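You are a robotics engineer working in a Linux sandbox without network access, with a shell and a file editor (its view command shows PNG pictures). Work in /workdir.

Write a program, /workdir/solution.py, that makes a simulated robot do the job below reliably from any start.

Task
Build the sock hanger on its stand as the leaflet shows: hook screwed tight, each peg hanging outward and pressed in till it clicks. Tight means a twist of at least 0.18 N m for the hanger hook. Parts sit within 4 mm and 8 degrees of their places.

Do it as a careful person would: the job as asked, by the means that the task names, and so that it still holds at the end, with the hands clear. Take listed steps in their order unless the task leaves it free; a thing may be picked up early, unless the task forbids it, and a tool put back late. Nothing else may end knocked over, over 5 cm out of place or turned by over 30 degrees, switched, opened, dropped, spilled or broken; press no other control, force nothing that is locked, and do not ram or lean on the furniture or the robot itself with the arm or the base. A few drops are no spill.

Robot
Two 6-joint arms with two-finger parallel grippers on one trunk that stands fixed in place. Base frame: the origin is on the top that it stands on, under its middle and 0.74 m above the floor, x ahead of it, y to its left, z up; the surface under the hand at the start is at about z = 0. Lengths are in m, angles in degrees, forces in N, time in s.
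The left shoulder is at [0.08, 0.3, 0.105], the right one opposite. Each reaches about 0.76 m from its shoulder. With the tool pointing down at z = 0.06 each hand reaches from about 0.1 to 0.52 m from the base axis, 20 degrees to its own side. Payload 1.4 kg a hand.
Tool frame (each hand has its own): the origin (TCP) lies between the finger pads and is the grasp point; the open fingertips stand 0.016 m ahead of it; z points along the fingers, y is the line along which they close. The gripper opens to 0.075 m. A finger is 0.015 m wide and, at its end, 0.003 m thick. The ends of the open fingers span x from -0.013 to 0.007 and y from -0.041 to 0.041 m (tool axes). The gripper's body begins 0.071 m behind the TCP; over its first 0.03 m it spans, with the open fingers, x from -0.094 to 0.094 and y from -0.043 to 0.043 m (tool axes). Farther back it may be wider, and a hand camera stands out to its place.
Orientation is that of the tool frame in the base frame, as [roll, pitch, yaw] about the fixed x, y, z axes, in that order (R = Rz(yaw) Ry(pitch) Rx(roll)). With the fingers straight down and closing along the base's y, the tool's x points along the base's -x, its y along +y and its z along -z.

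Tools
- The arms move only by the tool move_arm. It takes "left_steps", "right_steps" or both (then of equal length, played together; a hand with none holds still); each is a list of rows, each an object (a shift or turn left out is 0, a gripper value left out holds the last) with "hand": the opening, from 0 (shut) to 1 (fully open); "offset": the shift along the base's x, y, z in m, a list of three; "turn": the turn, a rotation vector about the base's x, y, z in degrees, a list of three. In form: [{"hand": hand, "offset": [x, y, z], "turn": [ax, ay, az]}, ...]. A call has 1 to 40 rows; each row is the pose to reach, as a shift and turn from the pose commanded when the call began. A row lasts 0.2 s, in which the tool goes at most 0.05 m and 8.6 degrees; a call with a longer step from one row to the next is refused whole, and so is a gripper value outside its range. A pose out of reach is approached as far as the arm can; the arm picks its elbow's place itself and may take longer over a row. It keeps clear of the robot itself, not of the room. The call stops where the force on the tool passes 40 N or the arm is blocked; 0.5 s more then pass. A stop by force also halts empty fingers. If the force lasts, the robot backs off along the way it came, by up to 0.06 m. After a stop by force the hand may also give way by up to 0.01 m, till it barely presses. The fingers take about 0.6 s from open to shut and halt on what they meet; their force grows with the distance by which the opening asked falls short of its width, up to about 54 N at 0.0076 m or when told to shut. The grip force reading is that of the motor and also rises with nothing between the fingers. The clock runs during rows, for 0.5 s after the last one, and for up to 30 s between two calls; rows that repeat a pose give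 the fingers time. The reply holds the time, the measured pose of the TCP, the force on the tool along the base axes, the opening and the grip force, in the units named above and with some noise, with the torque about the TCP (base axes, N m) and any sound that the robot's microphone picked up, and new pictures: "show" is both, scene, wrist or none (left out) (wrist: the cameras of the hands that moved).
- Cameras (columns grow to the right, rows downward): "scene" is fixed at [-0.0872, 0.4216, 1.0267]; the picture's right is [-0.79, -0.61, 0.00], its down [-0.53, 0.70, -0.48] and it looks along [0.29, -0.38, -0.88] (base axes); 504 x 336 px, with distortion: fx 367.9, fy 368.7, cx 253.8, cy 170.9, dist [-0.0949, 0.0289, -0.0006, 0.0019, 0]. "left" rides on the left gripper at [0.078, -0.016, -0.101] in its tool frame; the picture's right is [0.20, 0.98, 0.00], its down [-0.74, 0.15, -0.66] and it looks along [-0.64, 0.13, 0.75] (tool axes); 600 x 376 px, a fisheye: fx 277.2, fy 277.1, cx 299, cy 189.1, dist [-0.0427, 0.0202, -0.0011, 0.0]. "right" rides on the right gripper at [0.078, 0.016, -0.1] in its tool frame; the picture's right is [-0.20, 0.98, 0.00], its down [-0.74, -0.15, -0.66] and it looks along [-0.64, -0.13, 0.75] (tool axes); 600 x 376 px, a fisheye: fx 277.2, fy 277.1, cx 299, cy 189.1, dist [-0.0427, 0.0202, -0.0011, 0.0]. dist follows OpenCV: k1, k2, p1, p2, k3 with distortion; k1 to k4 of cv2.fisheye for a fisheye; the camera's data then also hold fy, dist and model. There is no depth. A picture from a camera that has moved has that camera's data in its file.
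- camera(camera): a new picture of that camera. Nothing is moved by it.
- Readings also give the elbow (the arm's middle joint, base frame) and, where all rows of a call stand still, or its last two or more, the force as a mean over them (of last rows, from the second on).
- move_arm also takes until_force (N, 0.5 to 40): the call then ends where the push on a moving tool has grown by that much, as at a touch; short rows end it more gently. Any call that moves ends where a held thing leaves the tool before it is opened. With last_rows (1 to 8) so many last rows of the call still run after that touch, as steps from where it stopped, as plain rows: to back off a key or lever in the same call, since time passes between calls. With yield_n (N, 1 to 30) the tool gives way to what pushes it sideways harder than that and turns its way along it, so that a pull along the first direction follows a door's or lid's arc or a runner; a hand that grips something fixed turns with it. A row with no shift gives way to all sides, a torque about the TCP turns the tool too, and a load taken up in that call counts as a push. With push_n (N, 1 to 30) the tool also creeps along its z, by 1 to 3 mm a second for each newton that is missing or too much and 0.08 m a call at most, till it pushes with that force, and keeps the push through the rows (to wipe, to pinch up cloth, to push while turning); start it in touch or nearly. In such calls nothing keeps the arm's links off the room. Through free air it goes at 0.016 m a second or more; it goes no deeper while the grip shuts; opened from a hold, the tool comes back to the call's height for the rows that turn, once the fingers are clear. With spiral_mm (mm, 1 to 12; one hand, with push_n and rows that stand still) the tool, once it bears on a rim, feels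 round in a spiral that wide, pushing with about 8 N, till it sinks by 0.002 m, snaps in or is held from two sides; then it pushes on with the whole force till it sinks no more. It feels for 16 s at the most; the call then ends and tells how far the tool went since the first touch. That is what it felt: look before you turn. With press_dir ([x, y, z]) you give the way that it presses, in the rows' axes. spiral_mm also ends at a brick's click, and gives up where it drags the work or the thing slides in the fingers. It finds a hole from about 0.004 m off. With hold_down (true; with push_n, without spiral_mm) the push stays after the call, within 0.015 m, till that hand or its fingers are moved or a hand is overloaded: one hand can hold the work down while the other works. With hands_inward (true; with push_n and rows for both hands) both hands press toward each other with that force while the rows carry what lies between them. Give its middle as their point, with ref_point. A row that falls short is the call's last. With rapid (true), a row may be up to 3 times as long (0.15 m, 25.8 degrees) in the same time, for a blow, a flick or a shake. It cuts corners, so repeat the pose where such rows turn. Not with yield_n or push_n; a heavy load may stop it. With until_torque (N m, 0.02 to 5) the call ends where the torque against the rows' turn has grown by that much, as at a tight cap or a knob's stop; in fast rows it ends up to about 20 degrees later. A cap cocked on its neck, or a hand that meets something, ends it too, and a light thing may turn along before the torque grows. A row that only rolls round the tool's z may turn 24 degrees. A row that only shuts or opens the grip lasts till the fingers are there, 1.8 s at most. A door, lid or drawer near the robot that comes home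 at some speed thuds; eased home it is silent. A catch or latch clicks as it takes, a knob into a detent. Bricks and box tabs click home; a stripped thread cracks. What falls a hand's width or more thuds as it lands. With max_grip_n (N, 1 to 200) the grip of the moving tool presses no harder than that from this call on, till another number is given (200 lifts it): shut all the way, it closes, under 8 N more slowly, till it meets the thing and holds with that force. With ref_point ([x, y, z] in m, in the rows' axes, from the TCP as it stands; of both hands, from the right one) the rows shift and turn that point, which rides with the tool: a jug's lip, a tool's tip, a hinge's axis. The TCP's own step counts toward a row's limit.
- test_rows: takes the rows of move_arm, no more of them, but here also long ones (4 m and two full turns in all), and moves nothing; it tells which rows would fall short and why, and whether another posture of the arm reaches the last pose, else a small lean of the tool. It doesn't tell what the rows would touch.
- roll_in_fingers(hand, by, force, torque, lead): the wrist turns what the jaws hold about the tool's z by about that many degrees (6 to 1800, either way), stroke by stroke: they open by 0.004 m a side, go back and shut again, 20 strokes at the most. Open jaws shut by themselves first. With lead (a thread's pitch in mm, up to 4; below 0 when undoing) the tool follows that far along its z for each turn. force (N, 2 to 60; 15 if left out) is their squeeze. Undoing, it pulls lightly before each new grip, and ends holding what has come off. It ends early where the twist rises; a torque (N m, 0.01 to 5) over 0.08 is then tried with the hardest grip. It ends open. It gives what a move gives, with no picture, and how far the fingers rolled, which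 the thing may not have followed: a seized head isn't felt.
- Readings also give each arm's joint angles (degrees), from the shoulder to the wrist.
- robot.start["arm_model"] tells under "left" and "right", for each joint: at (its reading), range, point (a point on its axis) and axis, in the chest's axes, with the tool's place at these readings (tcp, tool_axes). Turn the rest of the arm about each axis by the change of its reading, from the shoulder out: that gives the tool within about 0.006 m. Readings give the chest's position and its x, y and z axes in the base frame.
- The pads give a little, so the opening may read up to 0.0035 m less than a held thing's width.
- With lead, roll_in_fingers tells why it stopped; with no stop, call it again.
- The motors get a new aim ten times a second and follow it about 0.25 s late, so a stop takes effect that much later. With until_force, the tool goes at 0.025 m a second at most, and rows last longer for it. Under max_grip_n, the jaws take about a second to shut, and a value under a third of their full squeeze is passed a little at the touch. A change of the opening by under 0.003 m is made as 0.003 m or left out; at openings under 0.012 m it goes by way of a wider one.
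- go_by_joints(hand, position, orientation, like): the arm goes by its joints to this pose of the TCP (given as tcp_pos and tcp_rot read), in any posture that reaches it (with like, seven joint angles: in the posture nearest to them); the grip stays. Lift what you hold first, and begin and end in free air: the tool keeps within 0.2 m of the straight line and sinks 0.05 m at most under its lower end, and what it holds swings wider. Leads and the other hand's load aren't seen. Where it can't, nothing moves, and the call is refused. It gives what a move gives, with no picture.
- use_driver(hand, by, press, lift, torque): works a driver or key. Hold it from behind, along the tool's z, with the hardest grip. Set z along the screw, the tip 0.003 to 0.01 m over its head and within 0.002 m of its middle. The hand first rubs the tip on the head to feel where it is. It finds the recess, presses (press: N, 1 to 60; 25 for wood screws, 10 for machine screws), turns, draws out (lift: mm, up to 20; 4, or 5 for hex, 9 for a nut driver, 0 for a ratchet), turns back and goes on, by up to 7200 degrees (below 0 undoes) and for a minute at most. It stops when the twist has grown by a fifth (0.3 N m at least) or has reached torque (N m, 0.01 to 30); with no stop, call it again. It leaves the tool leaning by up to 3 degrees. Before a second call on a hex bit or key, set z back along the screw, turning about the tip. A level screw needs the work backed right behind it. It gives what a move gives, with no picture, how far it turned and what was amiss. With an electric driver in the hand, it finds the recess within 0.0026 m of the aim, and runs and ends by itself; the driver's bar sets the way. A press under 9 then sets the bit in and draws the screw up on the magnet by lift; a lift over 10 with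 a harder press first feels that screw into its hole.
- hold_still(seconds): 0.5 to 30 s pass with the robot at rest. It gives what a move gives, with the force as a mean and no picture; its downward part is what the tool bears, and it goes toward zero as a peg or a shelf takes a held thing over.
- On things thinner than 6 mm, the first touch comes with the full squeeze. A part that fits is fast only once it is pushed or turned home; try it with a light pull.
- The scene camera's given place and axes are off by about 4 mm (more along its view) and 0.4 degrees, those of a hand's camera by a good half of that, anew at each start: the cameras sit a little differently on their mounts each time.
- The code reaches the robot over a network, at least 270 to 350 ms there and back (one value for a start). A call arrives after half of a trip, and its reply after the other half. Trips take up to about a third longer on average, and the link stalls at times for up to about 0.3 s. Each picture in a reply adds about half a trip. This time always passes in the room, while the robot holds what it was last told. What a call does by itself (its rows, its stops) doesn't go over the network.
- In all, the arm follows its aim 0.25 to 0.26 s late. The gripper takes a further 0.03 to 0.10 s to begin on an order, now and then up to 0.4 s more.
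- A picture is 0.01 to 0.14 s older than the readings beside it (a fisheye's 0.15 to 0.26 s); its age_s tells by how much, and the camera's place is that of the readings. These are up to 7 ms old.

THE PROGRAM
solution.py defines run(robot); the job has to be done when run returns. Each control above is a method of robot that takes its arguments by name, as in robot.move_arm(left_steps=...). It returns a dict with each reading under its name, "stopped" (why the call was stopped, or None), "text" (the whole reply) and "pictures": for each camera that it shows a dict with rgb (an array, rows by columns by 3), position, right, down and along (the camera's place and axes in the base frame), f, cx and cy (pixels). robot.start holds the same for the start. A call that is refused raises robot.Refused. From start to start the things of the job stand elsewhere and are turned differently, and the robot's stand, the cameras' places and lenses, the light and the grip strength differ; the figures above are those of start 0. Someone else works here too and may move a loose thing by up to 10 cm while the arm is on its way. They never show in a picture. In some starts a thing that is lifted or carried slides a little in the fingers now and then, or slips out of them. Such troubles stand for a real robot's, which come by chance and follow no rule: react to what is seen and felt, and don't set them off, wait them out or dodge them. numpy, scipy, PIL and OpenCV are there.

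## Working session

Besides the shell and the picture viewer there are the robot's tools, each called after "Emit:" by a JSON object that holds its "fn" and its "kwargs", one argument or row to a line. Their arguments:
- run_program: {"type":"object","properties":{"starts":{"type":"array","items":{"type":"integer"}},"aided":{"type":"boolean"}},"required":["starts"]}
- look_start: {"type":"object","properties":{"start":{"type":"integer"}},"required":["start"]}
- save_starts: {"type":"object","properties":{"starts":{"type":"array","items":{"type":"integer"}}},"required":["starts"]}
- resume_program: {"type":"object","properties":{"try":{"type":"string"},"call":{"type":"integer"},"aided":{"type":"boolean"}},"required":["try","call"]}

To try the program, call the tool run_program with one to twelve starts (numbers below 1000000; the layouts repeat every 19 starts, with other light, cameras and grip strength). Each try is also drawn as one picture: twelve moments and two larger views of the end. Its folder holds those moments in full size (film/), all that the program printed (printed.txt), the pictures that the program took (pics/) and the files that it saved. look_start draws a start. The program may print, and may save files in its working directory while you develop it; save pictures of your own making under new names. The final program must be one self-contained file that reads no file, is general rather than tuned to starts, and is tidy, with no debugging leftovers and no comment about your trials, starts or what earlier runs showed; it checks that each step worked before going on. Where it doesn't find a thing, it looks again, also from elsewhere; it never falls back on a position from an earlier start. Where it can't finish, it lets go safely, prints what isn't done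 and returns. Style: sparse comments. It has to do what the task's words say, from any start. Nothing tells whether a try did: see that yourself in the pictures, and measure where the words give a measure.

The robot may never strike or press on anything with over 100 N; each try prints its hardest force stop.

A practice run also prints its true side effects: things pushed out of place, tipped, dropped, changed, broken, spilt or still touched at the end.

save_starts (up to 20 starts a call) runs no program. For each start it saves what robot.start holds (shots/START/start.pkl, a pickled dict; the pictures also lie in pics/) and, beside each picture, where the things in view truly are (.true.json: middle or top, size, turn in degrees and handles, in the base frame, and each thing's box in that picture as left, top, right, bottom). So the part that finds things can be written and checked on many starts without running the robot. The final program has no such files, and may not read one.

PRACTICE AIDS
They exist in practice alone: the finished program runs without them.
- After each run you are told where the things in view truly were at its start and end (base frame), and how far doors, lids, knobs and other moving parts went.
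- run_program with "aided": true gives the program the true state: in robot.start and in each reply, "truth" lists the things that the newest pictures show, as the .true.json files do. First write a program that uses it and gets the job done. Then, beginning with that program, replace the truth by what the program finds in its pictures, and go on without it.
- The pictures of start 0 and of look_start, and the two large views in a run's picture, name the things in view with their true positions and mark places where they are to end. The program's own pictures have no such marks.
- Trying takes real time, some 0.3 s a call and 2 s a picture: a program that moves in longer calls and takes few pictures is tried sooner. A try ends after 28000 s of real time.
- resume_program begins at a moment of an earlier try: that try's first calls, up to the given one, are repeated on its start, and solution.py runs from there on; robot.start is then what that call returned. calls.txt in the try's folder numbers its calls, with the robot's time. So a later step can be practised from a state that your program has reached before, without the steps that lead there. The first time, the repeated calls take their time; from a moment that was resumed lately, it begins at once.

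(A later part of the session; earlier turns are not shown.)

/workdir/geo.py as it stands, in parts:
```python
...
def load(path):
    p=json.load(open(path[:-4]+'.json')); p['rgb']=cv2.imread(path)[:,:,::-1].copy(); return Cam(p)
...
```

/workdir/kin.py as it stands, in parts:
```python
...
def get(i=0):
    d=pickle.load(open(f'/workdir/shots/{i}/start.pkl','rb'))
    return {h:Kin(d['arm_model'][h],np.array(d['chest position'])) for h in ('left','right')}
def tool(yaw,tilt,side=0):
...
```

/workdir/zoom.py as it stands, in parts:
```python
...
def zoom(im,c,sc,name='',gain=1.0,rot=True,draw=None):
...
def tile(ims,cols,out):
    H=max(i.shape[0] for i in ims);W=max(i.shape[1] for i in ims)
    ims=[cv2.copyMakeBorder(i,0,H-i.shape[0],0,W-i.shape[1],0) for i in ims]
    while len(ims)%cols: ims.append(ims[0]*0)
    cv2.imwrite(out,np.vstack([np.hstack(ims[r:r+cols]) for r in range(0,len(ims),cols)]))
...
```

View /workdir/v/a.png

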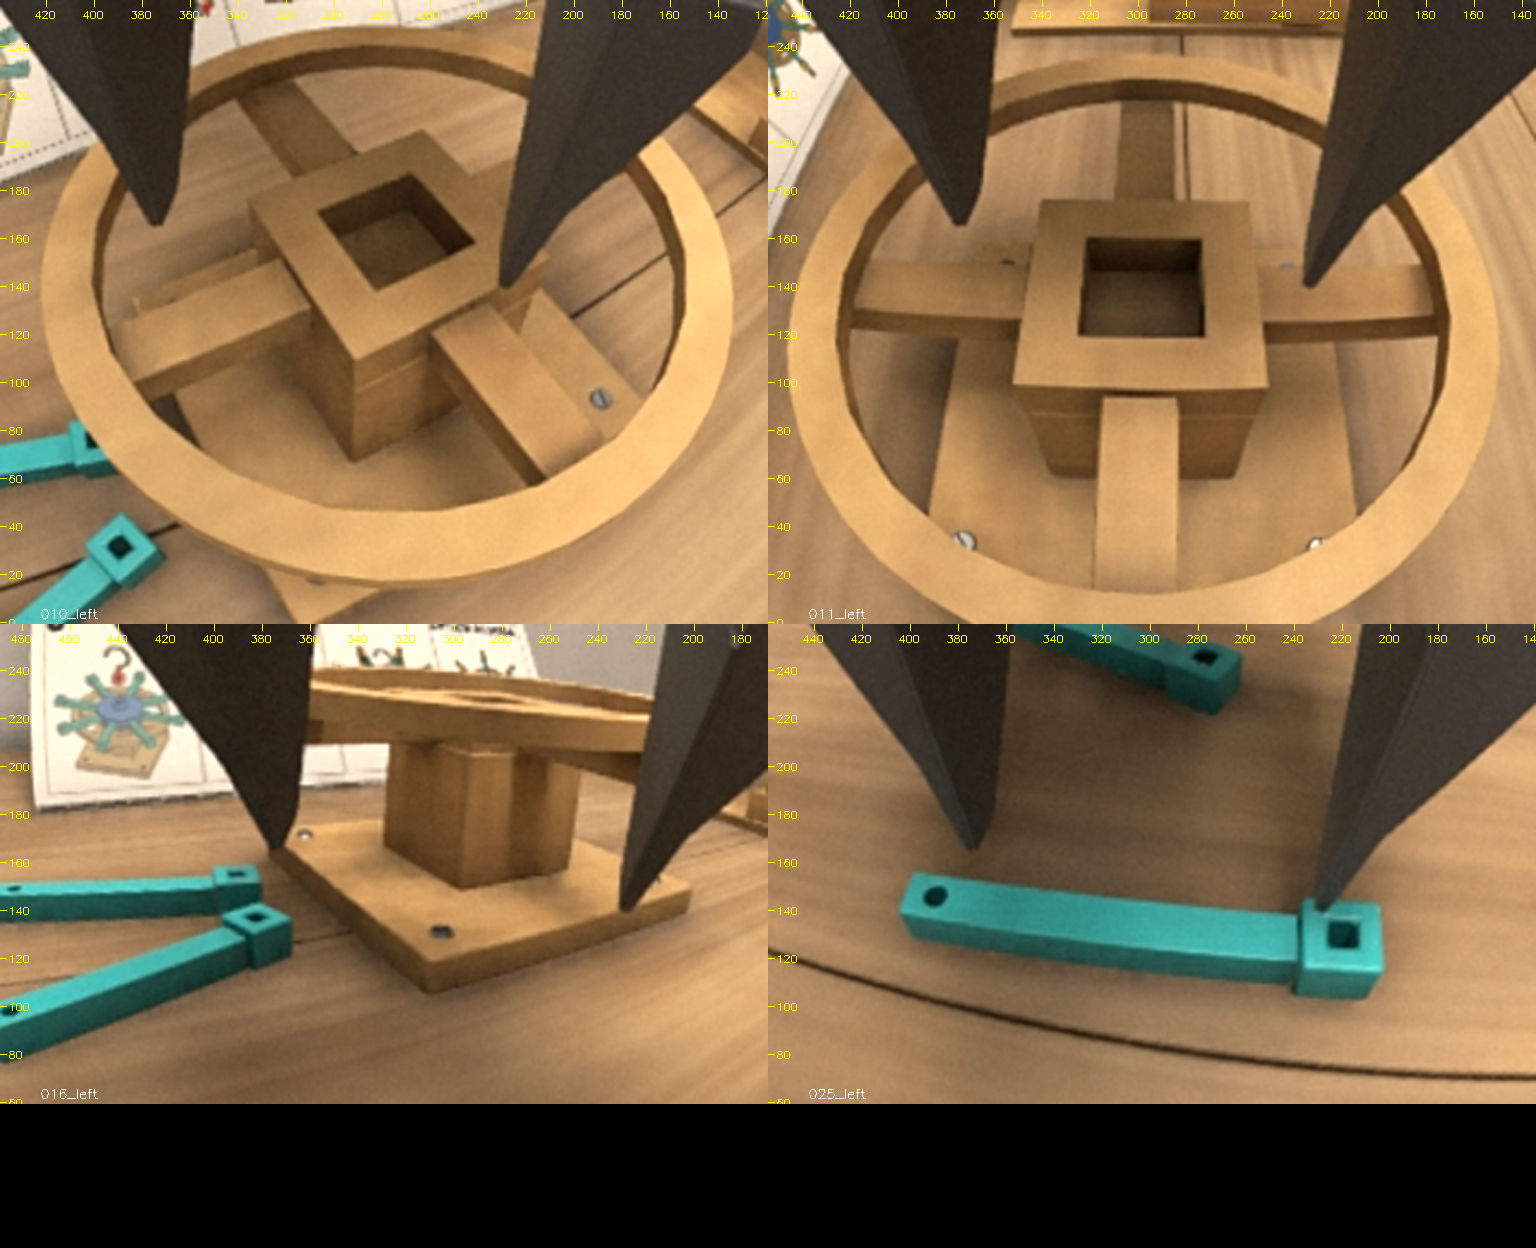

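```bash
mkdir -p /workdir/src; cd /workdir; cat > src/a_geom.py <<'EOF'
import math

import cv2
import numpy as np
from scipy.optimize import linear_sum_assignment
from scipy.spatial.transform import Rotation

MM = 0.001
DEG = math.pi / 180
UP = np.array([0.0, 0.0, 1.0])
HANDS = ("left", "right")
norm = np.linalg.norm
inv = np.linalg.inv


# ---------------------------------------------------------------- poses

def rot(v):
    return cv2.Rodrigues(np.array(v, float))[0]


def rotvec(R):
    return Rotation.from_matrix(R[:3, :3]).as_rotvec()


def pose(p=(0, 0, 0), R=None):
    T = np.eye(4)
    T[:3, 3] = p
    if R is not None:
        T[:3, :3] = R
    return T


def flat(x, y, z, yaw=0.0):
    return pose((x, y, z), rot((0, 0, yaw)))


def shift(x, y, z):
    return pose((x, y, z))


def apply(T, P):
    return np.asarray(P) @ T[:3, :3].T + T[:3, 3]


def nudge(T, d):
    return T @ pose(d[:3], rot(d[3:]))


def between(A, B):
    D = inv(A) @ B
    return np.r_[D[:3, 3], rotvec(D)]


def blend(A, B, s):
    R = rot(s * rotvec(B[:3, :3] @ A[:3, :3].T)) @ A[:3, :3]
    return pose(A[:3, 3] + s * (B[:3, 3] - A[:3, 3]), R)


def yaw_of(T):
    return math.atan2(T[1, 0], T[0, 0])


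def tilt_of(T):
    return math.acos(min(1.0, max(-1.0, T[2, 2])))


def wrap(a, period=2 * math.pi):
    return (a + period / 2) % period - period / 2


def square_up(R):
    u, _, vt = np.linalg.svd(np.array(R, float))
    return u @ vt


def aim(heading, tilt=0.0):
    """Tool axes with the camera behind the fingers along the heading, and the fingers leaning ahead."""
    return rot((0, 0, heading)) @ rot((0, -tilt, 0)) @ np.diag([-1.0, 1.0, -1.0])

EOF
cat > src/b_shape.py <<'EOF'

# ---------------------------------------------------------------- shapes

def circle(r, n=24, at=(0, 0), phase=0.0):
    a = phase + np.arange(n) * 2 * math.pi / n
    return np.c_[at[0] + r * np.cos(a), at[1] + r * np.sin(a)]


def rect(x0, x1, y0, y1):
    return np.array([[x0, y0], [x1, y0], [x1, y1], [x0, y1]], float)


def square(half, x=0.0):
    return rect(x - half, x + half, -half, half)


class Shape:
    """Edge samples (for fitting) and convex solids (for hiding) of a part. Built in mm, kept in m."""

    def __init__(self, colour, step=2.0):
        self.colour, self.step = colour, step
        self.rows, self.solids, self.corners = [], [], []

    def edge(self, a, b, n1, n2, smooth=False, T=None, count=None):
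        a, b, n1, n2 = (np.array(v, float) for v in (a, b, n1, n2))
        if T is not None:
            a, b, n1, n2 = apply(T, a), apply(T, b), T[:3, :3] @ n1, T[:3, :3] @ n2
        length = norm(b - a)
        count = count or max(1, int(round(length, 1) / self.step + 0.317))
        for s in (np.arange(count) + 0.5) / count:
            self.rows.append(np.r_[(a + s * (b - a)) * MM, (b - a) / length, n1, n2, smooth])

    def prism(self, poly, z0, z1, smooth=False, T=None, edges="tbs", solid=True, hole=False):
        poly = np.array(poly, float)
        d = np.roll(poly, -1, 0) - poly
        out = np.c_[d[:, 1], -d[:, 0], np.zeros(len(d))] / norm(d, axis=1)[:, None]
        side = -out if hole else out
        for i, (a, b) in enumerate(zip(poly, np.roll(poly, -1, 0))):
            if "t" in edges:
                self.edge((*a, z1), (*b, z1), UP, side[i], T=T)
            if "b" in edges:
                self.edge((*a, z0), (*b, z0), -UP, side[i], T=T)
            if "s" in edges:
                self.edge((*a, z0), (*a, z1), side[i - 1], side[i], smooth, T)
        if solid and not hole:
            A = np.vstack([out, UP, -UP])
            b = np.r_[(out[:, :2] * poly).sum(1), z1, -z0]
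            V = np.vstack([np.c_[poly, np.full(len(poly), z)] for z in (z0, z1)])
            if T is not None:
                A = A @ T[:3, :3].T
                b, V = b + A @ T[:3, 3], apply(T, V)
            self.solids.append((A, b * MM))
            self.corners.append(V * MM)

    def cylinder(self, r, z0, z1, n=20, at=(0, 0), **kw):
        self.prism(circle(r, n, at), z0, z1, smooth=True, **kw)

    def done(self):
        M = np.array(self.rows)
        self.P, self.along, self.N1, self.N2 = (M[:, i:i + 3].copy() for i in (0, 3, 6, 9))
        self.smooth = M[:, 12] > 0
        self.A = np.vstack([s[0] for s in self.solids])
        self.b = np.concatenate([s[1] for s in self.solids])
        self.first = np.cumsum([0] + [len(s[1]) for s in self.solids[:-1]])
        V = np.vstack(self.corners)
        self.middle = (V.min(0) + V.max(0)) / 2
        self.radius = norm(V - self.middle, axis=1).max()
        return self

    def hides(self, eye, P, grow=-0.00015):
        """Which of the points lie behind this shape, seen from the eye (all in its own frame)."""
        D = P - eye
        s = np.clip((D @ (self.middle - eye)) / (D * D).sum(1), 0, 1)
        near = norm(eye + s[:, None] * D - self.middle, axis=1) < self.radius + max(grow, 0)
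        hidden = np.zeros(len(P), bool)
        if near.any():
            den = (D[near] @ self.A.T).astype(np.float32)
            den[np.abs(den) < 1e-9] = 1e-9
            t = (self.b + grow - self.A @ eye).astype(np.float32) / den
            enter = np.maximum.reduceat(np.where(den < 0, t, 0), self.first, axis=1)
            leave = np.minimum.reduceat(np.where(den > 0, t, 1), self.first, axis=1)
            hidden[near] = (np.maximum(enter, 0) < np.minimum(leave, 1)).any(1)
        return hidden

    def facing(self, eye):
        V = eye - self.P
        f1, f2 = (V * self.N1).sum(1) > 0, (V * self.N2).sum(1) > 0
        return np.where(self.smooth, f1 != f2, f1 | f2), f1 != f2

EOF
cat > src/c_view.py <<'EOF'

# ---------------------------------------------------------------- pictures

class View:
    """One picture with its lens; T is where its camera is read to be."""

    def __init__(self, pic):
        self.rgb = np.ascontiguousarray(pic["rgb"])
        self.T = pose(pic["position"], square_up(np.array([pic["right"], pic["down"], pic["along"]]).T))
        self.f = np.array([pic["f"], pic.get("fy", pic["f"])], float)
        self.c = np.array([pic["cx"], pic["cy"]], float)
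        self.k = np.r_[np.array(pic.get("dist", []), float), np.zeros(5)][:5]
        self.fisheye = pic.get("model") == "fisheye"
        self.h, self.w = self.rgb.shape[:2]
        self.soft = cv2.GaussianBlur(self.rgb.astype(np.float32), (0, 0), 0.7)
        self.free = np.zeros((self.h, self.w), np.uint8)
        self.free[2:-2, 2:-2] = 1
        if self.fisheye:
            v, u = np.mgrid[:self.h, :self.w]
            self.free[np.hypot(u - self.c[0], v - self.c[1]) > 0.48 * self.w] = 0
        self.cache = {}

    def project(self, X):
        k = self.k
        if self.fisheye:
            r = np.hypot(X[..., 0], X[..., 1]) + 1e-12
            th = np.minimum(np.arctan2(r, X[..., 2]), 1.6)
            t2 = th * th
            g = th * (1 + t2 * (k[0] + t2 * (k[1] + t2 * (k[2] + t2 * k[3])))) / r
            return X[..., :2] * g[..., None] * self.f + self.c
        z = np.maximum(X[..., 2], 1e-3)
        a, b = np.clip(X[..., 0] / z, -1.5, 1.5), np.clip(X[..., 1] / z, -1.5, 1.5)
        r2 = a * a + b * b
        g = 1 + r2 * (k[0] + r2 * (k[1] + r2 * k[4]))
        x = a * g + 2 * k[2] * a * b + k[3] * (r2 + 2 * a * a)
        y = b * g + k[2] * (r2 + 2 * b * b) + 2 * k[3] * a * b
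        return np.stack([x, y], -1) * self.f + self.c

    def rays(self, uv):
        m = (np.atleast_2d(np.array(uv, float)) - self.c) / self.f
        k = self.k
        if self.fisheye:
            rd = norm(m, axis=1) + 1e-12
            th = rd.copy()
            for _ in range(8):
                t2 = th * th
                th = rd / (1 + t2 * (k[0] + t2 * (k[1] + t2 * (k[2] + t2 * k[3]))))
            return np.c_[m * (np.sin(th) / rd)[:, None], np.cos(th)]
        x = m.copy()
        for _ in range(12):
            x += m - (self.project(np.c_[x, np.ones(len(x))]) - self.c) / self.f
        x = np.c_[x, np.ones(len(x))]
        return x / norm(x, axis=1)[:, None]

    def on_level(self, C, uv, z):
        d = self.rays(uv) @ C[:3, :3].T
        return C[:3, 3] + d * ((z - C[2, 3]) / np.minimum(d[:, 2], -0.05))[:, None]

    def sample(self, image, uv):
        m = np.ascontiguousarray(uv, np.float32)
        shape = m.shape[:-1]
        m = m.reshape(-1, 2)
        n = len(m)
        if n == 0:
            return np.zeros(shape + image.shape[2:], np.float32)
        m = np.vstack([m, np.zeros((-n % 512, 2), np.float32)]).reshape(-1, 512, 2)
        out = cv2.remap(image, m, None, cv2.INTER_LINEAR, borderMode=cv2.BORDER_REPLICATE)
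        return out.reshape((-1,) + image.shape[2:])[:n].reshape(shape + image.shape[2:])

    def is_free(self, uv):
        u = np.clip(np.rint(uv[..., 0]), 0, self.w - 1).astype(int)
        v = np.clip(np.rint(uv[..., 1]), 0, self.h - 1).astype(int)
        return self.free[v, u] > 0

    def colour(self, name):
        """How much each pixel has the named colour, from 0 to 1."""
        if name not in self.cache:
            r, g, b = np.log(self.soft + 6).transpose(2, 0, 1)
            if name == "teal":
                m = np.minimum((g - r - 0.10) / 0.3, (g - b + 0.24) / 0.1)
            elif name == "blue":
                m = np.minimum((b - r - 0.15) / 0.3, (b - g - 0.14) / 0.1)
            elif name == "yellow":
                m = np.minimum((g - b - 0.62) / 0.35, (r - g + 0.05) / 0.1)
            else:
                m = np.ones_like(r)
            self.cache[name] = np.clip(m, 0, 1).astype(np.float32)
        return self.cache[name]

    def edge_peaks(self, uv, normal, reach, colour):
        """For each point the strongest edges along its normal: offsets (px) and strengths (0 to 1)."""
        s = np.arange(-reach - 1.5, reach + 1.6, 0.5)
        line = uv[:, None] + s[None, :, None] * normal[:, None]
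        tangent = np.c_[-normal[:, 1], normal[:, 0]][:, None]
        rows = [self.sample(self.soft, line + t * tangent) for t in (-1.2, 0, 1.2)]
        I = sum(rows) / 3
        level = (I[:, 2:] + I[:, :-2]).mean(2) / 2 + 25
        across = norm(I[:, 2:] - I[:, :-2], axis=2)
        sideways = norm(rows[2] - rows[0], axis=2)[:, 1:-1] / 2.4
        size = across / np.sqrt(level * 100)
        mid, lo, hi = across[:, 1:-1], across[:, :-2], across[:, 2:]
        peak = (mid >= lo) & (mid > hi) & (mid > 1.3 * sideways[:, 1:-1]) & self.is_free(line[:, 2:-2])
        strength = np.clip((size[:, 1:-1] - 0.022) / 0.10, 0, 1) ** 0.7 * peak
        if colour:
            own = self.sample(self.colour(colour), line)
            own = np.pad(own, ((0, 0), (2, 2)), mode="edge")
            strength = strength * np.maximum(own[:, :-8], own[:, 8:])
        offset = s[2:-2] + 0.25 * (lo - hi) / np.minimum(lo - 2 * mid + hi, -1e-6)
        best = np.argsort(-strength, axis=1)[:, :4]
        return np.take_along_axis(offset, best, 1), np.take_along_axis(strength, best, 1)


def visible(view, shape, T, others=()):
    """Edge samples of a shape at T (camera frame) that show: indices, pixels, image normals, outline flags."""
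    Ti = inv(T)
    ok, outline = shape.facing(Ti[:3, 3])
    i = np.flatnonzero(ok)
    X = apply(T, shape.P[i])
    keep = view.is_free(view.project(X)) & (X[:, 2] > 0.005)
    i, X = i[keep], X[keep]
    keep = ~shape.hides(Ti[:3, 3], shape.P[i])
    for other, To in others:
        Oi = inv(To)
        keep[keep] = ~other.hides(Oi[:3, 3], apply(Oi, X[keep]), 0.0 if other is not shape else -0.00015)
    i, X = i[keep], X[keep]
    uv = view.project(X)
    t = view.project(X + 1e-4 * shape.along[i] @ T[:3, :3].T) - uv
    length = norm(t, axis=1) + 1e-12
    keep = length > 0.25e-4 * view.f[0] / norm(X, axis=1)
    normal = np.c_[-t[:, 1], t[:, 0]] / length[:, None]
    return i[keep], uv[keep], normal[keep], outline[i[keep]]

EOF
cat > models.py <<'EOF'
# parametric models for offline measuring
for f in ['a_geom','b_shape','c_view']: exec(open(f'/workdir/src/{f}.py').read())
import json
def loadv(path):
    p=json.load(open(path[:-4]+'.json')); p['rgb']=cv2.imread(path)[:,:,::-1].copy(); v=View(p); v.name=path; return v
XZ=pose((0,0,0),np.array([[1,0,0],[0,0,-1],[0,1,0.]]))  # polygon in x-z, extruded along -y
def m_arm(p):
    s=Shape('teal',2.0)
    s.prism(rect(p['x0'],p['L']-p['hx0'],-p['w'],p['w']),0,p['h'])
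    s.prism(rect(p['L']-p['hx0'],p['L']+p['hx1'],-p['hw'],p['hw']),p['hb'],p['hh'])
    s.prism(square(p['sq'],p['L']),0,p['hh'],edges='t',hole=True)
    s.prism(circle(p['r'],10),0,p['h'],edges='t',hole=True)
    return s.done()
ARM=dict(x0=-6.,L=92.,hx0=9.,hx1=9.,w=6.,h=12.,hw=9.,hh=15.,hb=0.,sq=3.7,r=2.7)
def m_hub(p):
    s=Shape('blue',2.0)
    s.prism(square(p['f']),0,p['z0'],edges='bs')
    s.cylinder(p['R'],p['z0'],p['z1'],64)
    s.cylinder(p['rb'],p['z1'],p['zb'],40)
    s.cylinder(p['rs'],p['zb'],p['zs'],16)
    s.cylinder(p['rt'],p['zs'],p['zt'],12,edges='ts')
    for k in range(8):
        s.prism([[p['a0'],-p['b0']],[p['a1'],-p['b1']],[p['a1'],p['b1']],[p['a0'],p['b0']]],p['z1'],p['z2'],T=flat(0,0,0,(k+.5)*45*DEG))
        s.cylinder(p['pr'],p['z1'],p['pz'],10,at=(p['pR'],0),T=flat(0,0,0,k*45*DEG),edges='ts')
    return s.done()
HUB=dict(f=13.,z0=14.,z1=20.,R=44.,rb=20.,zb=32.,rs=6.,zs=49.,rt=4.,zt=62.,a0=24.,b0=3.7,a1=41.,b1=9.6,z2=30.,pr=2.,pR=29.,pz=27.)
def m_cover(p):
    s=Shape('blue',2.0)
    s.cylinder(p['R'],0,p['t'],64); s.cylinder(p['rb'],p['t'],p['h'],32); s.prism(circle(p['r'],20),0,p['h'],edges='t',hole=True)
    return s.done()
COVER=dict(R=43.5,t=3.,rb=13.,h=18.5,r=6.8)
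def m_stand(p):
    s=Shape(None,3.0)
    s.prism(square(p['B']),0,p['bt'])
    s.prism(square(p['P']),p['bt'],p['pz'])
    s.prism(square(p['S']),0,p['pz'],edges='t',hole=True)
    n=int(p['n']); O=circle(p['Ro'],n,phase=p['ph']*DEG); I=circle(p['Ri'],n,phase=p['ph']*DEG)
    s.prism(O,p['r0'],p['r1'],smooth=True,solid=False); s.prism(I,p['r0'],p['r1'],edges='tb',hole=True)
    for i in range(n): s.prism([I[i-1],O[i-1],O[i],I[i]],p['r0'],p['r1'],edges='')
    for k in range(4):
        T=flat(0,0,0,k*90*DEG)
        s.prism(rect(p['P'],p['Ri']+2,-p['sw'],p['sw']),p['s0'],p['s1'],T=T)
    return s.done()
STAND=dict(B=60.,bt=10.,P=26.,pz=72.,S=13.5,Ro=92.,Ri=78.,r0=68.,r1=78.,sw=8.,s0=60.,s1=68.,n=32,ph=0.)
def m_peg(p):
    # origin: on the pin's axis, at the underside of the block; x outward
    s=Shape('yellow',1.5); w=p['w']
    s.prism([[p['bx0'],0],[p['ix']+p['sl']*0,0],[p['ix']-p['sl']*p['bh'],p['bh']],[p['bx0'],p['bh']]],-p['bw'],p['bw'],T=XZ)
    s.prism(square(p['pw']),-p['pl'],0)
    xi=lambda z:p['ix']-p['sl']*z
    for sg in (1,-1):
        f=lambda x:x if sg==1 else 2*p['cx']-x
        Q=np.array([[f(xi(p['zk'])),p['zk']],[f(xi(p['zk'])+p['tk']),p['zk']],[f(xi(p['zt'])+p['tt']),p['zt']+p['dz']],[f(xi(p['zt'])),p['zt']]])
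        if sg<0: Q=Q[::-1]
        s.prism(Q,-w,w,T=XZ)
    s.prism([[p['cx']-p['fw'],p['zb']],[p['cx']+p['fw'],p['zb']],[2*p['cx']-xi(p['zk']),p['zk']],[xi(p['zk']),p['zk']]],-w,w,T=XZ)
    return s.done()
PEG=dict(w=6.,bw=6.,bx0=-7.,ix=13.,sl=0.17,bh=7.,pw=3.,pl=10.,cx=21.5,zk=-20.,tk=4.,zt=16.,tt=3.,dz=0.3,fw=4.5,zb=-52.)
def overlay(view,objs,C):
    out=[]; Ts=[(s,inv(C)@T) for s,T in objs]
    for k,(s,T) in enumerate(Ts):
        i,uv,n,o=visible(view,s,T,Ts[:k]+Ts[k+1:]); out.append(uv)
    return np.vstack(out)
EOF
cat > t1.py <<'EOF'
from models import *
from zoom import zoom,tile
P='runs/003_start0/pics/'
hub=m_hub(HUB);arm=m_arm(ARM);st=m_stand(STAND);peg=m_peg(PEG);cov=m_cover(COVER)
tr=json.load(open('shots/0/pics/000_scene.true.json'))['things']
objs=[(st,flat(0.385,0.012,0,-2*DEG))]
for t in tr:
    T=flat(*t['centre'][:2],0,t['yaw']*DEG)
    if t['name']=='hanger hub': objs.append((hub,T))
    if t['name']=='hub cover': objs.append((cov,T))
    if t['name']=='hanger arm': objs.append((arm,T@shift(-0.0475,0,0)))
    if t['name']=='sock peg': objs.append((peg,T@shift(-0.012,0,0.06)))
ims=[]
for f in ['010_left','011_left','072_right','025_left','029_left','032_left','041_right','053_right','059_right']:
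    v=loadv(P+f+'.png'); ims.append(zoom(v.rgb[:,:,::-1],(0,0,600,280),1,f,draw=[(overlay(v,objs,v.T),(0,0,255))]))
tile(ims,3,'v/a.png')
EOF
python3 t1.py
```

```text
(no output)
```

View /workdir/v/a.png

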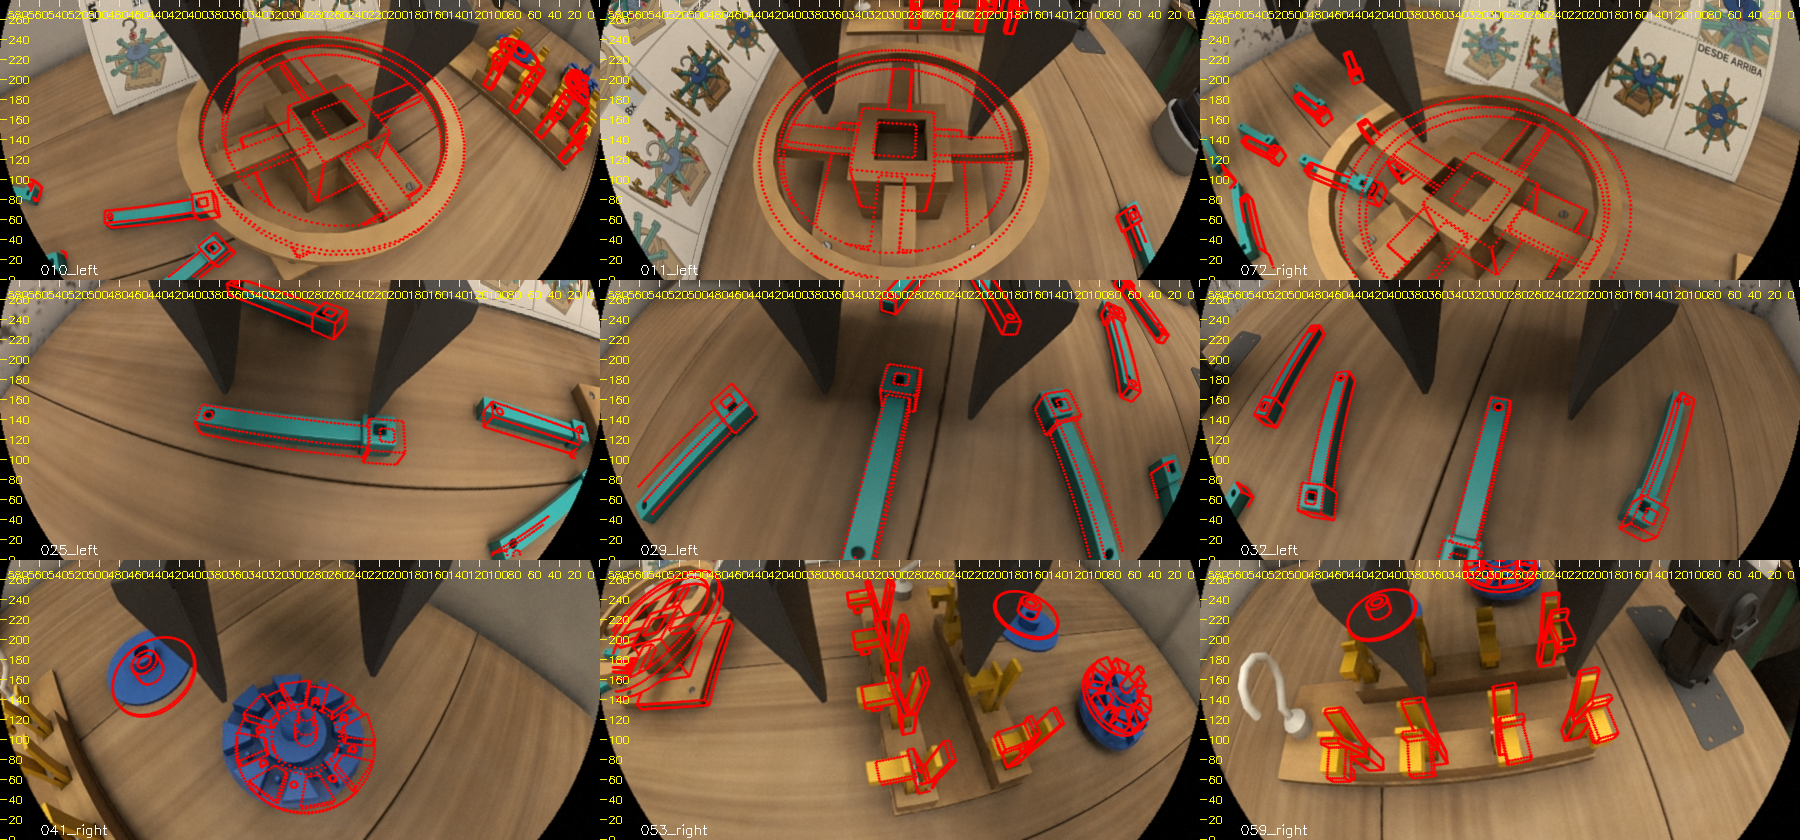

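```bash
cd /workdir; python3 - <<'EOF'
s=open('src/c_view.py').read()
s=s.replace('''    def edge_peaks(self''','''    def edge_distance(self, colour):
        """Distance to the nearest edge pixel, for each of eight edge directions, stacked in rows."""
        if "edges" not in self.cache:
            I = 20 * np.sqrt(cv2.GaussianBlur(self.soft, (0, 0), 0.6) + 25)
            gx, gy = cv2.Sobel(I, cv2.CV_32F, 1, 0), cv2.Sobel(I, cv2.CV_32F, 0, 1)
            best = np.argmax(gx * gx + gy * gy, axis=2)[..., None]
            gx, gy = (np.take_along_axis(g, best, 2)[..., 0] for g in (gx, gy))
            on = cv2.Canny(gx.astype(np.int16), gy.astype(np.int16), 13, 22, L2gradient=True) > 0
            self.cache["edges"] = on, np.arctan2(gy, gx)
        if ("distance", colour) not in self.cache:
            on, angle = self.cache["edges"]
            on = on & (self.free > 0)
            if colour:
                on = on & (cv2.dilate(self.colour(colour), np.ones((3, 3))) > 0.5)
            maps = []
            for k in range(8):
                like = on & (np.abs(wrap(angle - k * math.pi / 8, math.pi)) < 20 * DEG)
                maps.append(np.minimum(cv2.distanceTransform((~like).astype(np.uint8), cv2.DIST_L2, 3), 40))
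            self.cache["distance", colour] = np.vstack(maps)
        return self.cache["distance", colour]

    def edge_peaks(self''')
open('src/c_view.py','w').write(s)
EOF
cat > src/d_fit.py <<'EOF'

# ---------------------------------------------------------------- fitting shapes to pictures

RANDOM = np.random.default_rng(1)


class Body:
    """Shapes that move as one. T is in the base frame, or in the camera's if held; sigma is its doubt in own axes."""

    def __init__(self, shapes, T, sigma=None, held=False, pivot=(0, 0, 0), weight=1.0):
        self.shapes = [(shapes, np.eye(4))] if isinstance(shapes, Shape) else list(shapes)
        self.T, self.held, self.weight = T.copy(), held, weight
        self.prior, self.pivot = T.copy(), pivot if np.ndim(pivot) == 2 else pose(pivot)
        self.sigma = None if sigma is None else np.array(sigma, float) * [MM, MM, MM, DEG, DEG, DEG]
        self.score, self.seen = 0.0, 0

    def moved(self, d):
        return nudge(self.T @ self.pivot, d) @ inv(self.pivot)

    def off(self):
        return between(self.prior @ self.pivot, self.T @ self.pivot)

    def placed(self, eye):
        T = self.T if self.held else inv(eye.T) @ self.T
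        return [(s, T @ L) for s, L in self.shapes]


def edge_points(view, eye, bodies, blockers=()):
    """For each body its visible samples: points and directions (own frame), pixels, normals, colour."""
    placed = [b.placed(eye) for b in list(bodies) + list(blockers)]
    everything = [p for group in placed for p in group]
    out = []
    for body, group in zip(bodies, placed):
        parts = []
        for (shape, L), here in zip(body.shapes, group):
            i, uv, normal, _ = visible(view, shape, here[1], [p for p in everything if p is not here])
            if len(i):
                parts.append((apply(L, shape.P[i]), shape.along[i] @ L[:3, :3].T, uv, normal, shape.colour))
        out.append(parts)
    return out


def batch_poses(D):
    T = np.tile(np.eye(4), (len(D), 1, 1))
    T[:, :3, :3], T[:, :3, 3] = Rotation.from_rotvec(D[:, 3:]).as_matrix(), D[:, :3]
    return T


def search(view, eye, bodies, free, blockers=(), count=300, rounds=9, blur=6.0, most=260):
    """Moves one body, or the eye, within its doubt to where the shapes' edges lie on the picture's."""
    spread = np.diag(free.sigma)
    score = 0.0
    for k in range(rounds):
        if k % 3 == 0:
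            use = [b for b in bodies if b is free or (free is eye and not b.held)]
            rest = [b for b in bodies if b not in use] + list(blockers)
            found = [(b, p) for b, parts in zip(use, edge_points(view, eye, use, rest)) for p in parts]
            total = sum(len(p[0]) for _, p in found)
            if total < 8:
                return 0.0
            stride = 1 + total // most
            found = [(b, p[0][::stride], p[1][::stride], p[4]) for b, p in found]
        D = RANDOM.standard_normal((count * (3 if k == 0 else 1), 6)) @ spread.T
        D[0] = 0
        trial = free.T @ free.pivot @ batch_poses(D) @ inv(free.pivot)
        width = blur * (1.3 / blur) ** (k / (rounds - 1))
        gain, n = 0.0, 0
        for body, P, along, colour in found:
            M = inv(trial) @ body.T if free is eye else trial if body.held else inv(eye.T) @ trial
            Rt = M[:, :3, :3].transpose(0, 2, 1).astype(np.float32)
            X = P.astype(np.float32) @ Rt + M[:, None, :3, 3].astype(np.float32)
            uv = view.project(X)
            t = view.project(X + 1e-3 * along.astype(np.float32) @ Rt) - uv
            layer = np.rint(np.arctan2(t[..., 0], -t[..., 1]) * 8 / math.pi).astype(int) % 8
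            u = np.clip(np.rint(uv[..., 0]), 0, view.w - 1).astype(int)
            v = np.clip(np.rint(uv[..., 1]), 0, view.h - 1).astype(int)
            d = view.edge_distance(colour)[layer * view.h + v, u]
            gain = gain + body.weight * np.where(view.free[v, u] > 0, 1 / (1 + (d / width) ** 2), 0.35).sum(1)
            n += body.weight * len(P)
        gain = gain / n
        value = gain - 0.003 * (((free.off() + D) / free.sigma) ** 2).sum(1)
        best = np.argsort(-value)[:max(8, count // 20)]
        free.T, score = trial[best[0]], gain[best[0]]
        E = D[best] - D[best[0]]
        spread = np.linalg.cholesky(0.55 * E.T @ E / len(E) + 0.2 * spread @ spread.T + 1e-14 * np.eye(6))
    return score


def refine(view, eye, bodies, blockers=(), reaches=(5, 3, 2)):
    """Least squares on the edges, for the eye and for every body that has a doubt. Sets score, seen and cov."""
    free = [b for b in [eye] + list(bodies) if b.sigma is not None]
    slot = {id(b): slice(6 * k, 6 * k + 6) for k, b in enumerate(free)}
    stiff = np.concatenate([1 / b.sigma ** 2 for b in free]) if free else np.zeros(0)
    for reach in reaches:
        groups = []
        for body, parts in zip(bodies, edge_points(view, eye, bodies, blockers)):
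            body.score, body.seen = 0.0, sum(len(p[0]) for p in parts)
            if parts:
                peaks = [view.edge_peaks(p[2], p[3], reach, p[4]) for p in parts]
                groups.append([body] + [np.vstack([p[j] for p in parts]) for j in (0, 2, 3)]
                              + [np.vstack([p[j] for p in peaks]) for j in (0, 1)])
        for width in np.geomspace(0.7 * reach, max(0.7, 0.25 * reach), 4):
            H = np.diag(stiff)
            g = -stiff * np.concatenate([b.off() for b in free]) if free else stiff
            for body, P, uv0, normal, offset, strength in groups:
                M = body.T if body.held else inv(eye.T) @ body.T
                X = apply(M, P)
                uv = view.project(X)
                r = offset - ((uv - uv0) * normal).sum(1)[:, None]
                w = strength / (1 + (r / width) ** 2) ** 2
                pick = np.argmax(w, axis=1)[:, None]
                r, w, s = (np.take_along_axis(a, pick, 1)[:, 0] for a in (r, w, strength))
                body.score = float(np.mean(np.minimum(1, 2.5 * s) / (1 + (r / 0.9) ** 4)))
                slope = np.stack([((view.project(X + e) - uv) * normal).sum(1) for e in 1e-6 * np.eye(3)], 1) / 1e-6
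                J = np.zeros((len(X), len(stiff)))
                for b, F, sign in ((body, M @ body.pivot, 1), (eye, eye.pivot, -1)):
                    if b.sigma is not None and not (b is eye and body.held):
                        local = slope @ F[:3, :3]
                        J[:, slot[id(b)]] = sign * np.c_[local, np.cross(apply(inv(F), X), local)]
                w = w * body.weight
                H, g = H + J.T @ (J * w[:, None]), g + J.T @ (w * r)
            if free:
                step = np.linalg.solve(H, g)
                for b in free:
                    b.T = b.moved(step[slot[id(b)]])
    if free:
        cov = inv(H)
        for b in free:
            b.cov = cov[slot[id(b)], slot[id(b)]]
    seen = sum(b.seen for b in bodies)
    return sum(b.score * b.seen for b in bodies) / max(seen, 1)

EOF
sed -i "s/\['a_geom','b_shape','c_view'\]/['a_geom','b_shape','c_view','d_fit']/" models.py
cat >> models.py <<'EOF'
def camtool(h):
    s=1 if h=='left' else -1
    return pose((0.078,-0.016*s,-0.1005),square_up(np.array([[.20*s,.98,0],[-.74,.15*s,-.66],[-.64,.13*s,.75]]).T))
def static_mask(h):
    m=np.zeros((376,600),np.uint8)
    Ps=[[(372,162),(378,162),(430,235),(465,305),(420,376),(150,376),(118,255),(190,185),(224,136),(232,138),(210,312),(305,312),(310,296),(355,296),(362,190)]] if h=='left' else [[(374,134),(382,135),(415,180),(492,255),(455,376),(180,376),(134,312),(170,235),(222,160),(232,160),(243,190),(250,296),(295,298),(305,314),(398,312)]]
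    cv2.fillPoly(m,[np.array(p) for p in Ps],1)
    return cv2.dilate(m,np.ones((7,7)))
EOF
cat > ba.py <<'EOF'
from models import *
from zoom import zoom,tile
import glob,pickle,sys,time,os
SH=dict(arm=(m_arm,ARM),hub=(m_hub,HUB),cover=(m_cover,COVER),stand=(m_stand,STAND),peg=(m_peg,PEG))
def objects():
    tr=json.load(open('shots/0/pics/000_scene.true.json'))['things']
    O=[['stand',flat(0.387,0.018,0,-2*DEG)]]
    for t in tr:
        T=flat(*t['centre'][:2],0,t['yaw']*DEG)
        if t['name']=='hanger hub': O.append(['hub',T])
        if t['name']=='hub cover': O.append(['cover',T])
        if t['name']=='hanger arm': O.append(['arm',T@shift(-0.0475,0,0)])
    T=flat(0.218,-0.234,0,-89*DEG)
    for r in range(2):
        for k in range(4): O.append(['peg',T@shift(-0.012+0.072*r,0.05*k,0.06)])
    return O
def getviews(files):
    V=[]
    for f in files:
        v=loadv(f); v.hand='left' if 'left' in f else 'right'; v.free[static_mask(v.hand)>0]=0; V.append(v)
    return V
def mkeye(v,T,sig=(4,4,4,3,3,3)):
    e=Body([],v.T,sig,pivot=inv(camtool(v.hand))); e.T=T.copy(); return e
def near(v,C,O,S,lim=0.42):
    return [k for k,(n,T) in enumerate(O) if norm(apply(T,S[n].middle)-C[:3,3])<lim and apply(inv(C)@T,S[n].middle)[2]>-0.02]
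if __name__=='__main__':
    fs=sorted(glob.glob('runs/003_start0/pics/0*t.png'))
    fs=[f for f in fs if int(os.path.basename(f)[:3]) not in (2,3,5,6,66,68,43,51)]+['runs/002_start0/pics/'+n+'.png' for n in ['012_left','014_left','015_left','017_right','019_right','020_right','023_right','024_right']]
    V=getviews(fs); O=objects(); S={n:f(p) for n,(f,p) in SH.items()}; C=[]
    for v in V:
        t=time.time(); best=None
        for tr in range(3):
            e=mkeye(v,v.T); B=[Body(S[O[k][0]],O[k][1],weight=0.3 if O[k][0]=='stand' else 1) for k in near(v,v.T,O,S)]
            s=search(v,e,B,e,blur=8)
            if best is None or s>best[0]: best=(s,e,B)
        s,e,B=best; s2=refine(v,e,B); C.append(e.T)
        print(v.name[-13:],'%.2f %.2f'%(s,s2),np.round(e.off()/[MM,MM,MM,DEG,DEG,DEG],1),'%.1fs'%(time.time()-t))
    pickle.dump((fs,C,O,{n:p for n,(f,p) in SH.items()}),open('ba0.pkl','wb'))
EOF
python3 ba.py
```

```text
/000_left.png 0.70 0.60 [ 3.4 -3.9 -3.7 -0.7 -0.8  1. ] 0.6s
000_right.png 0.55 0.47 [ 1.7 -0.6  1.3  2.7 -0.6 -2. ] 0.6s
/007_left.png 0.60 0.54 [ 2.4 -4.9  7.2  0.2 -1.1  0.9] 0.6s
/009_left.png 0.49 0.38 [ 5.7  3.   5.  -0.5 -0.   1.3] 0.8s
/010_left.png 0.50 0.37 [-0.6 -7.1  3.3 -1.6  0.3  1.3] 0.7s
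/011_left.png 0.53 0.37 [-0.8 -3.6  0.8 -1.1  2.2  0.4] 0.7s
/013_left.png 0.58 0.43 [ 5.2 -7.7  6.1 -1.8 -2.1  0.7] 0.7s
/014_left.png 0.56 0.45 [ 2.5 -4.6  0.6 -1.8 -0.5  1.2] 0.6s
/016_left.png 0.58 0.46 [ 1.7 -3.9 -3.1 -1.2 -0.5  1.2] 0.5s
/020_left.png 0.51 0.49 [ 4.3 -6.3  3.5 -1.3 -0.1  1.5] 0.7s
/021_left.png 0.47 0.46 [ 7.  -7.   3.3 -1.  -0.   1.7] 0.8s
/025_left.png 0.70 0.67 [ 4.7 -3.9 -4.  -0.7 -0.9  0.9] 0.6s
/026_left.png 0.75 0.77 [ 4.9 -2.2 -5.7 -0.  -0.2  1.4] 0.4s
/029_left.png 0.67 0.69 [ 2.2 -2.2 -4.9 -1.   0.6  0.8] 0.6s
/032_left.png 0.70 0.69 [ 5.  -0.3 -3.7  1.5 -1.1  1.1] 0.5s
/034_left.png 0.68 0.68 [ 4.2 -0.5 -3.7  1.4 -0.9  1. ] 0.5s
/035_left.png 0.69 0.72 [ 4.9 -2.6 -6.9 -0.5 -0.8  0.8] 0.5s
039_right.png 0.60 0.51 [ 5.2 -4.8  4.2  1.3 -0.7 -2.5] 0.6s
041_right.png 0.61 0.53 [ 4.  -5.5  4.8  1.2 -0.6 -2.4] 0.6s
042_right.png 0.68 0.55 [ 6.3 -5.3  1.5  1.3 -0.7 -2.1] 0.4s
045_right.png 0.57 0.51 [ 7.  -2.5  0.8  1.2  0.7 -1.9] 0.7s
046_right.png 0.63 0.57 [ 2.  -8.3  3.2 -0.2 -0.9 -2.6] 0.5s
049_right.png 0.94 0.91 [ 1.4 -3.4  5.8  2.2  0.7 -1.5] 0.3s
053_right.png 0.50 0.40 [ 0.7 -2.1 -0.1  2.4 -1.6 -2.1] 0.8s
055_right.png 0.52 0.40 [ 0.8 -1.7 -2.7  2.  -1.5 -2.1] 1.0s
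056_right.png 0.44 0.38 [ 0.3 -1.7 -3.9  2.  -1.6 -1.8] 0.9s
059_right.png 0.52 0.50 [ 0.3 -3.6  1.2 -0.6 -2.9 -2.4] 0.8s
060_right.png 0.52 0.51 [ 1.1  0.2 -2.1 -1.7 -2.3 -1.7] 0.7s
063_right.png 0.52 0.42 [-1.4 -3.5 -2.7  1.6  2.9 -1.7] 0.7s
072_right.png 0.41 0.34 [-0.4 -0.   5.1  2.  -0.3 -1.8] 0.6s
073_right.png 0.49 0.38 [ 1.7  1.5  5.2  2.2 -0.9 -2.4] 0.6s
/012_left.png 0.54 0.51 [-1.4 -4.3  0.3 -0.8 -0.2  1.5] 0.7s
/014_left.png 0.68 0.58 [ 3.6 -2.8 -5.8 -0.5 -0.6  1. ] 0.6s
/015_left.png 0.71 0.68 [ 4.2 -2.7 -3.7 -0.4 -1.1  1.1] 0.5s
017_right.png 0.59 0.51 [ 4.2 -4.1  2.5  1.3 -0.3 -2.4] 0.7s
019_right.png 0.58 0.53 [ 3.5 -5.5  4.2  0.8  0.1 -2.7] 0.7s
020_right.png 0.56 0.53 [ 1.3 -3.7  2.5  0.2  0.8 -3.9] 0.5s
023_right.png 0.53 0.40 [ 1.3 -2.   0.   2.6 -1.  -2. ] 0.9s
024_right.png 0.54 0.41 [ 1.  -2.8 -0.2  2.3 -1.3 -2. ] 0.9s
```

```bash
cd /workdir; cat > ba2.py <<'EOF'
from ba import *
import scipy.sparse as sp, scipy.sparse.linalg as spl
FIX={'stand':['n'],'hub':[],'arm':[],'cover':[],'peg':[]}
def bundle(V,C,O,PAR,Oprior,reaches,osig=None):
    for reach in reaches:
        S={n:SH[n][0](p) for n,p in PAR.items()}
        keys=[(n,k) for n,p in PAR.items() for k in p if k not in FIX[n]]
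        dP={}
        for n,k in keys:
            for e in (0.004,-0.004,0.0005):
                q=dict(PAR[n]); q[k]+=e; s=SH[n][0](q)
                if len(s.P)==len(S[n].P): dP[n,k]=(s.P-S[n].P)/e; break
            else: dP[n,k]=0*S[n].P
        nv,no=len(V),len(O); N=6*nv+6*no+len(keys)
        obs=[]
        for a,v in enumerate(V):
            ks=near(v,C[a],O,S,0.36); Ts=[(S[O[k][0]],inv(C[a])@O[k][1]) for k in ks]
            for j,k in enumerate(ks):
                s,M=Ts[j]; i,uv,nr,_=visible(v,s,M,Ts[:j]+Ts[j+1:])
                if len(i)<5: continue
                off,st=v.edge_peaks(uv,nr,reach,s.colour); X=apply(M,s.P[i])
                sl=np.stack([((v.project(X+e)-uv)*nr).sum(1) for e in 1e-6*np.eye(3)],1)/1e-6
                F=inv(camtool(v.hand)); l=sl@F[:3,:3]; Jc=-np.c_[l,np.cross(apply(inv(F),X),l)]
                l=sl@M[:3,:3]; Jo=np.c_[l,np.cross(s.P[i],l)]
                kk=[q for q,(n,_) in enumerate(keys) if n==O[k][0]]
                Js=np.stack([(l*dP[keys[q]][i]).sum(1) for q in kk],1)
                cols=np.r_[6*a+np.arange(6),6*nv+6*k+np.arange(6),6*nv+6*no+np.array(kk)]
                obs.append((cols,np.c_[Jc,Jo,Js],off,st,np.minimum(1,(0.15/norm(X,axis=1))**2),O[k][0]))
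        U=np.array([MM,MM,MM,DEG,DEG,DEG])
        stiff=np.r_[np.tile(1/(U*[8,8,8,4,4,4])**2,nv),np.concatenate([1/(U*({'stand':[30,30,.01,.01,.01,5],'peg':[1,.3,5,.3,.3,.3],'arm':[.3,.3,.01,.01,.3,.3]}.get(n,[.3,.3,.01,.01,.01,1])))**2 for n,_ in O]),np.full(len(keys),1/1.5**2)]
        cur=np.r_[np.concatenate([between(v.T@inv(camtool(v.hand)),c@inv(camtool(v.hand))) for v,c in zip(V,C)]),np.concatenate([between(P,T) for P,(n,T) in zip(Oprior,O)]),np.zeros(len(keys))]
        x=np.zeros(N)
        for width in np.geomspace(0.7*reach,max(0.6,0.25*reach),4):
            H=np.diag(stiff); g=-stiff*(cur+x); sc={}
            for cols,J,off,st,wd,n in obs:
                r=off-(J@x[cols])[:,None]; w=st/(1+(r/width)**2)**2; pk=np.argmax(w,1)[:,None]
                r,w,s=(np.take_along_axis(a,pk,1)[:,0] for a in (r,w,st)); w=w*wd*0.5
                H[np.ix_(cols,cols)]+=J.T@(J*w[:,None]); g[cols]+=J.T@(w*r)
                sc.setdefault(n,[]).append(np.minimum(1,2.5*s)/(1+(r/.9)**4))
            x+=np.linalg.solve(H,g)
        for a,v in enumerate(V): F=inv(camtool(v.hand)); C[a]=nudge(C[a]@F,x[6*a:6*a+6])@inv(F)
        for k in range(no): O[k][1]=nudge(O[k][1],x[6*nv+6*k:6*nv+6*k+6])
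        for q,(n,k) in enumerate(keys): PAR[n][k]+=x[6*nv+6*no+q]
        print(reach,{n:round(float(np.concatenate(s).mean()),3) for n,s in sc.items()},flush=True)
    sd=np.sqrt(np.diag(inv(H)))[6*nv+6*no:]
    for n in PAR: print(n,' '.join('%s=%.2f%s'%(k,PAR[n][k],'?' if sd[q]>0.5 else '') for q,(m,k) in enumerate(keys) if m==n))
def show(V,C,O,PAR,items,cols,sc,out='v/a.png'):
    S={n:SH[n][0](p) for n,p in PAR.items()}; ims=[]
    for name,crop in items:
        a=[i for i,v in enumerate(V) if name in v.name][0]; v=V[a]
        ims.append(zoom(v.rgb[:,:,::-1],crop,sc,name,1.2,draw=[(overlay(v,[(S[O[k][0]],O[k][1]) for k in near(v,C[a],O,S)],C[a]),(0,0,255))]))
    tile(ims,cols,out)
if __name__=='__main__':
    fs,C,O,PAR=pickle.load(open('ba0.pkl','rb')); V=getviews(fs); Op=[T for n,T in objects()]
    PAR['stand'].update(Ro=96,Ri=82,P=28,S=15,sw=9)
    bundle(V,C,O,PAR,Op,[9,8,7,6,5,5,4,4,3,3,2])
    pickle.dump((fs,C,O,PAR),open('ba1.pkl','wb'))
    show(V,C,O,PAR,[('010_left',(120,0,440,260)),('016_left',(170,60,490,260)),('041_right',(200,0,520,230)),('056_right',(30,0,350,200))],2,2.5)
EOF
time python3 ba2.py
```

```text
9 {'stand': 0.295, 'arm': 0.779, 'hub': 0.724, 'cover': 0.861, 'peg': 0.539}
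8 {'stand': 0.475, 'arm': 0.792, 'hub': 0.732, 'cover': 0.9, 'peg': 0.626}
7 {'stand': 0.58, 'arm': 0.797, 'hub': 0.732, 'cover': 0.896, 'peg': 0.678}
6 {'stand': 0.602, 'arm': 0.805, 'hub': 0.735, 'cover': 0.899, 'peg': 0.68}
5 {'stand': 0.635, 'arm': 0.812, 'hub': 0.734, 'cover': 0.9, 'peg': 0.687}
5 {'stand': 0.724, 'arm': 0.837, 'hub': 0.734, 'cover': 0.899, 'peg': 0.689}
4 {'stand': 0.802, 'arm': 0.853, 'hub': 0.738, 'cover': 0.899, 'peg': 0.693}
4 {'stand': 0.819, 'arm': 0.853, 'hub': 0.738, 'cover': 0.898, 'peg': 0.694}
3 {'stand': 0.817, 'arm': 0.853, 'hub': 0.737, 'cover': 0.899, 'peg': 0.693}
3 {'stand': 0.817, 'arm': 0.852, 'hub': 0.737, 'cover': 0.899, 'peg': 0.693}
2 {'stand': 0.816, 'arm': 0.851, 'hub': 0.737, 'cover': 0.897, 'peg': 0.691}
arm x0=-7.54 L=90.47 hx0=8.49 hx1=8.62 w=5.82 h=11.31 hw=8.62 hh=14.15 hb=0.19 sq=3.43 r=2.80
hub f=13.33? z0=11.04 z1=17.06 R=44.88 rb=20.01 zb=28.86 rs=7.04 zs=48.64? rt=2.97 zt=59.07 a0=24.93 b0=3.03 a1=41.94 b1=10.02 z2=28.22 pr=1.31 pR=29.97 pz=25.96
cover R=44.88 t=0.44 rb=13.77 h=14.80 r=7.53
stand B=69.73 bt=12.40 P=29.84 pz=83.40 S=15.66 Ro=94.28 Ri=79.97 r0=79.75 r1=89.18 sw=8.86 s0=79.20 s1=79.24 ph=-2.59
peg w=5.83 bw=5.91 bx0=-6.91 ix=12.86 sl=0.11 bh=7.25 pw=2.76 pl=10.20 cx=21.04 zk=-18.74 tk=5.00 zt=15.32 tt=3.40 dz=0.01 fw=6.95 zb=-33.51
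real	0m29.410s
user	0m38.774s
sys	0m0.301s
```

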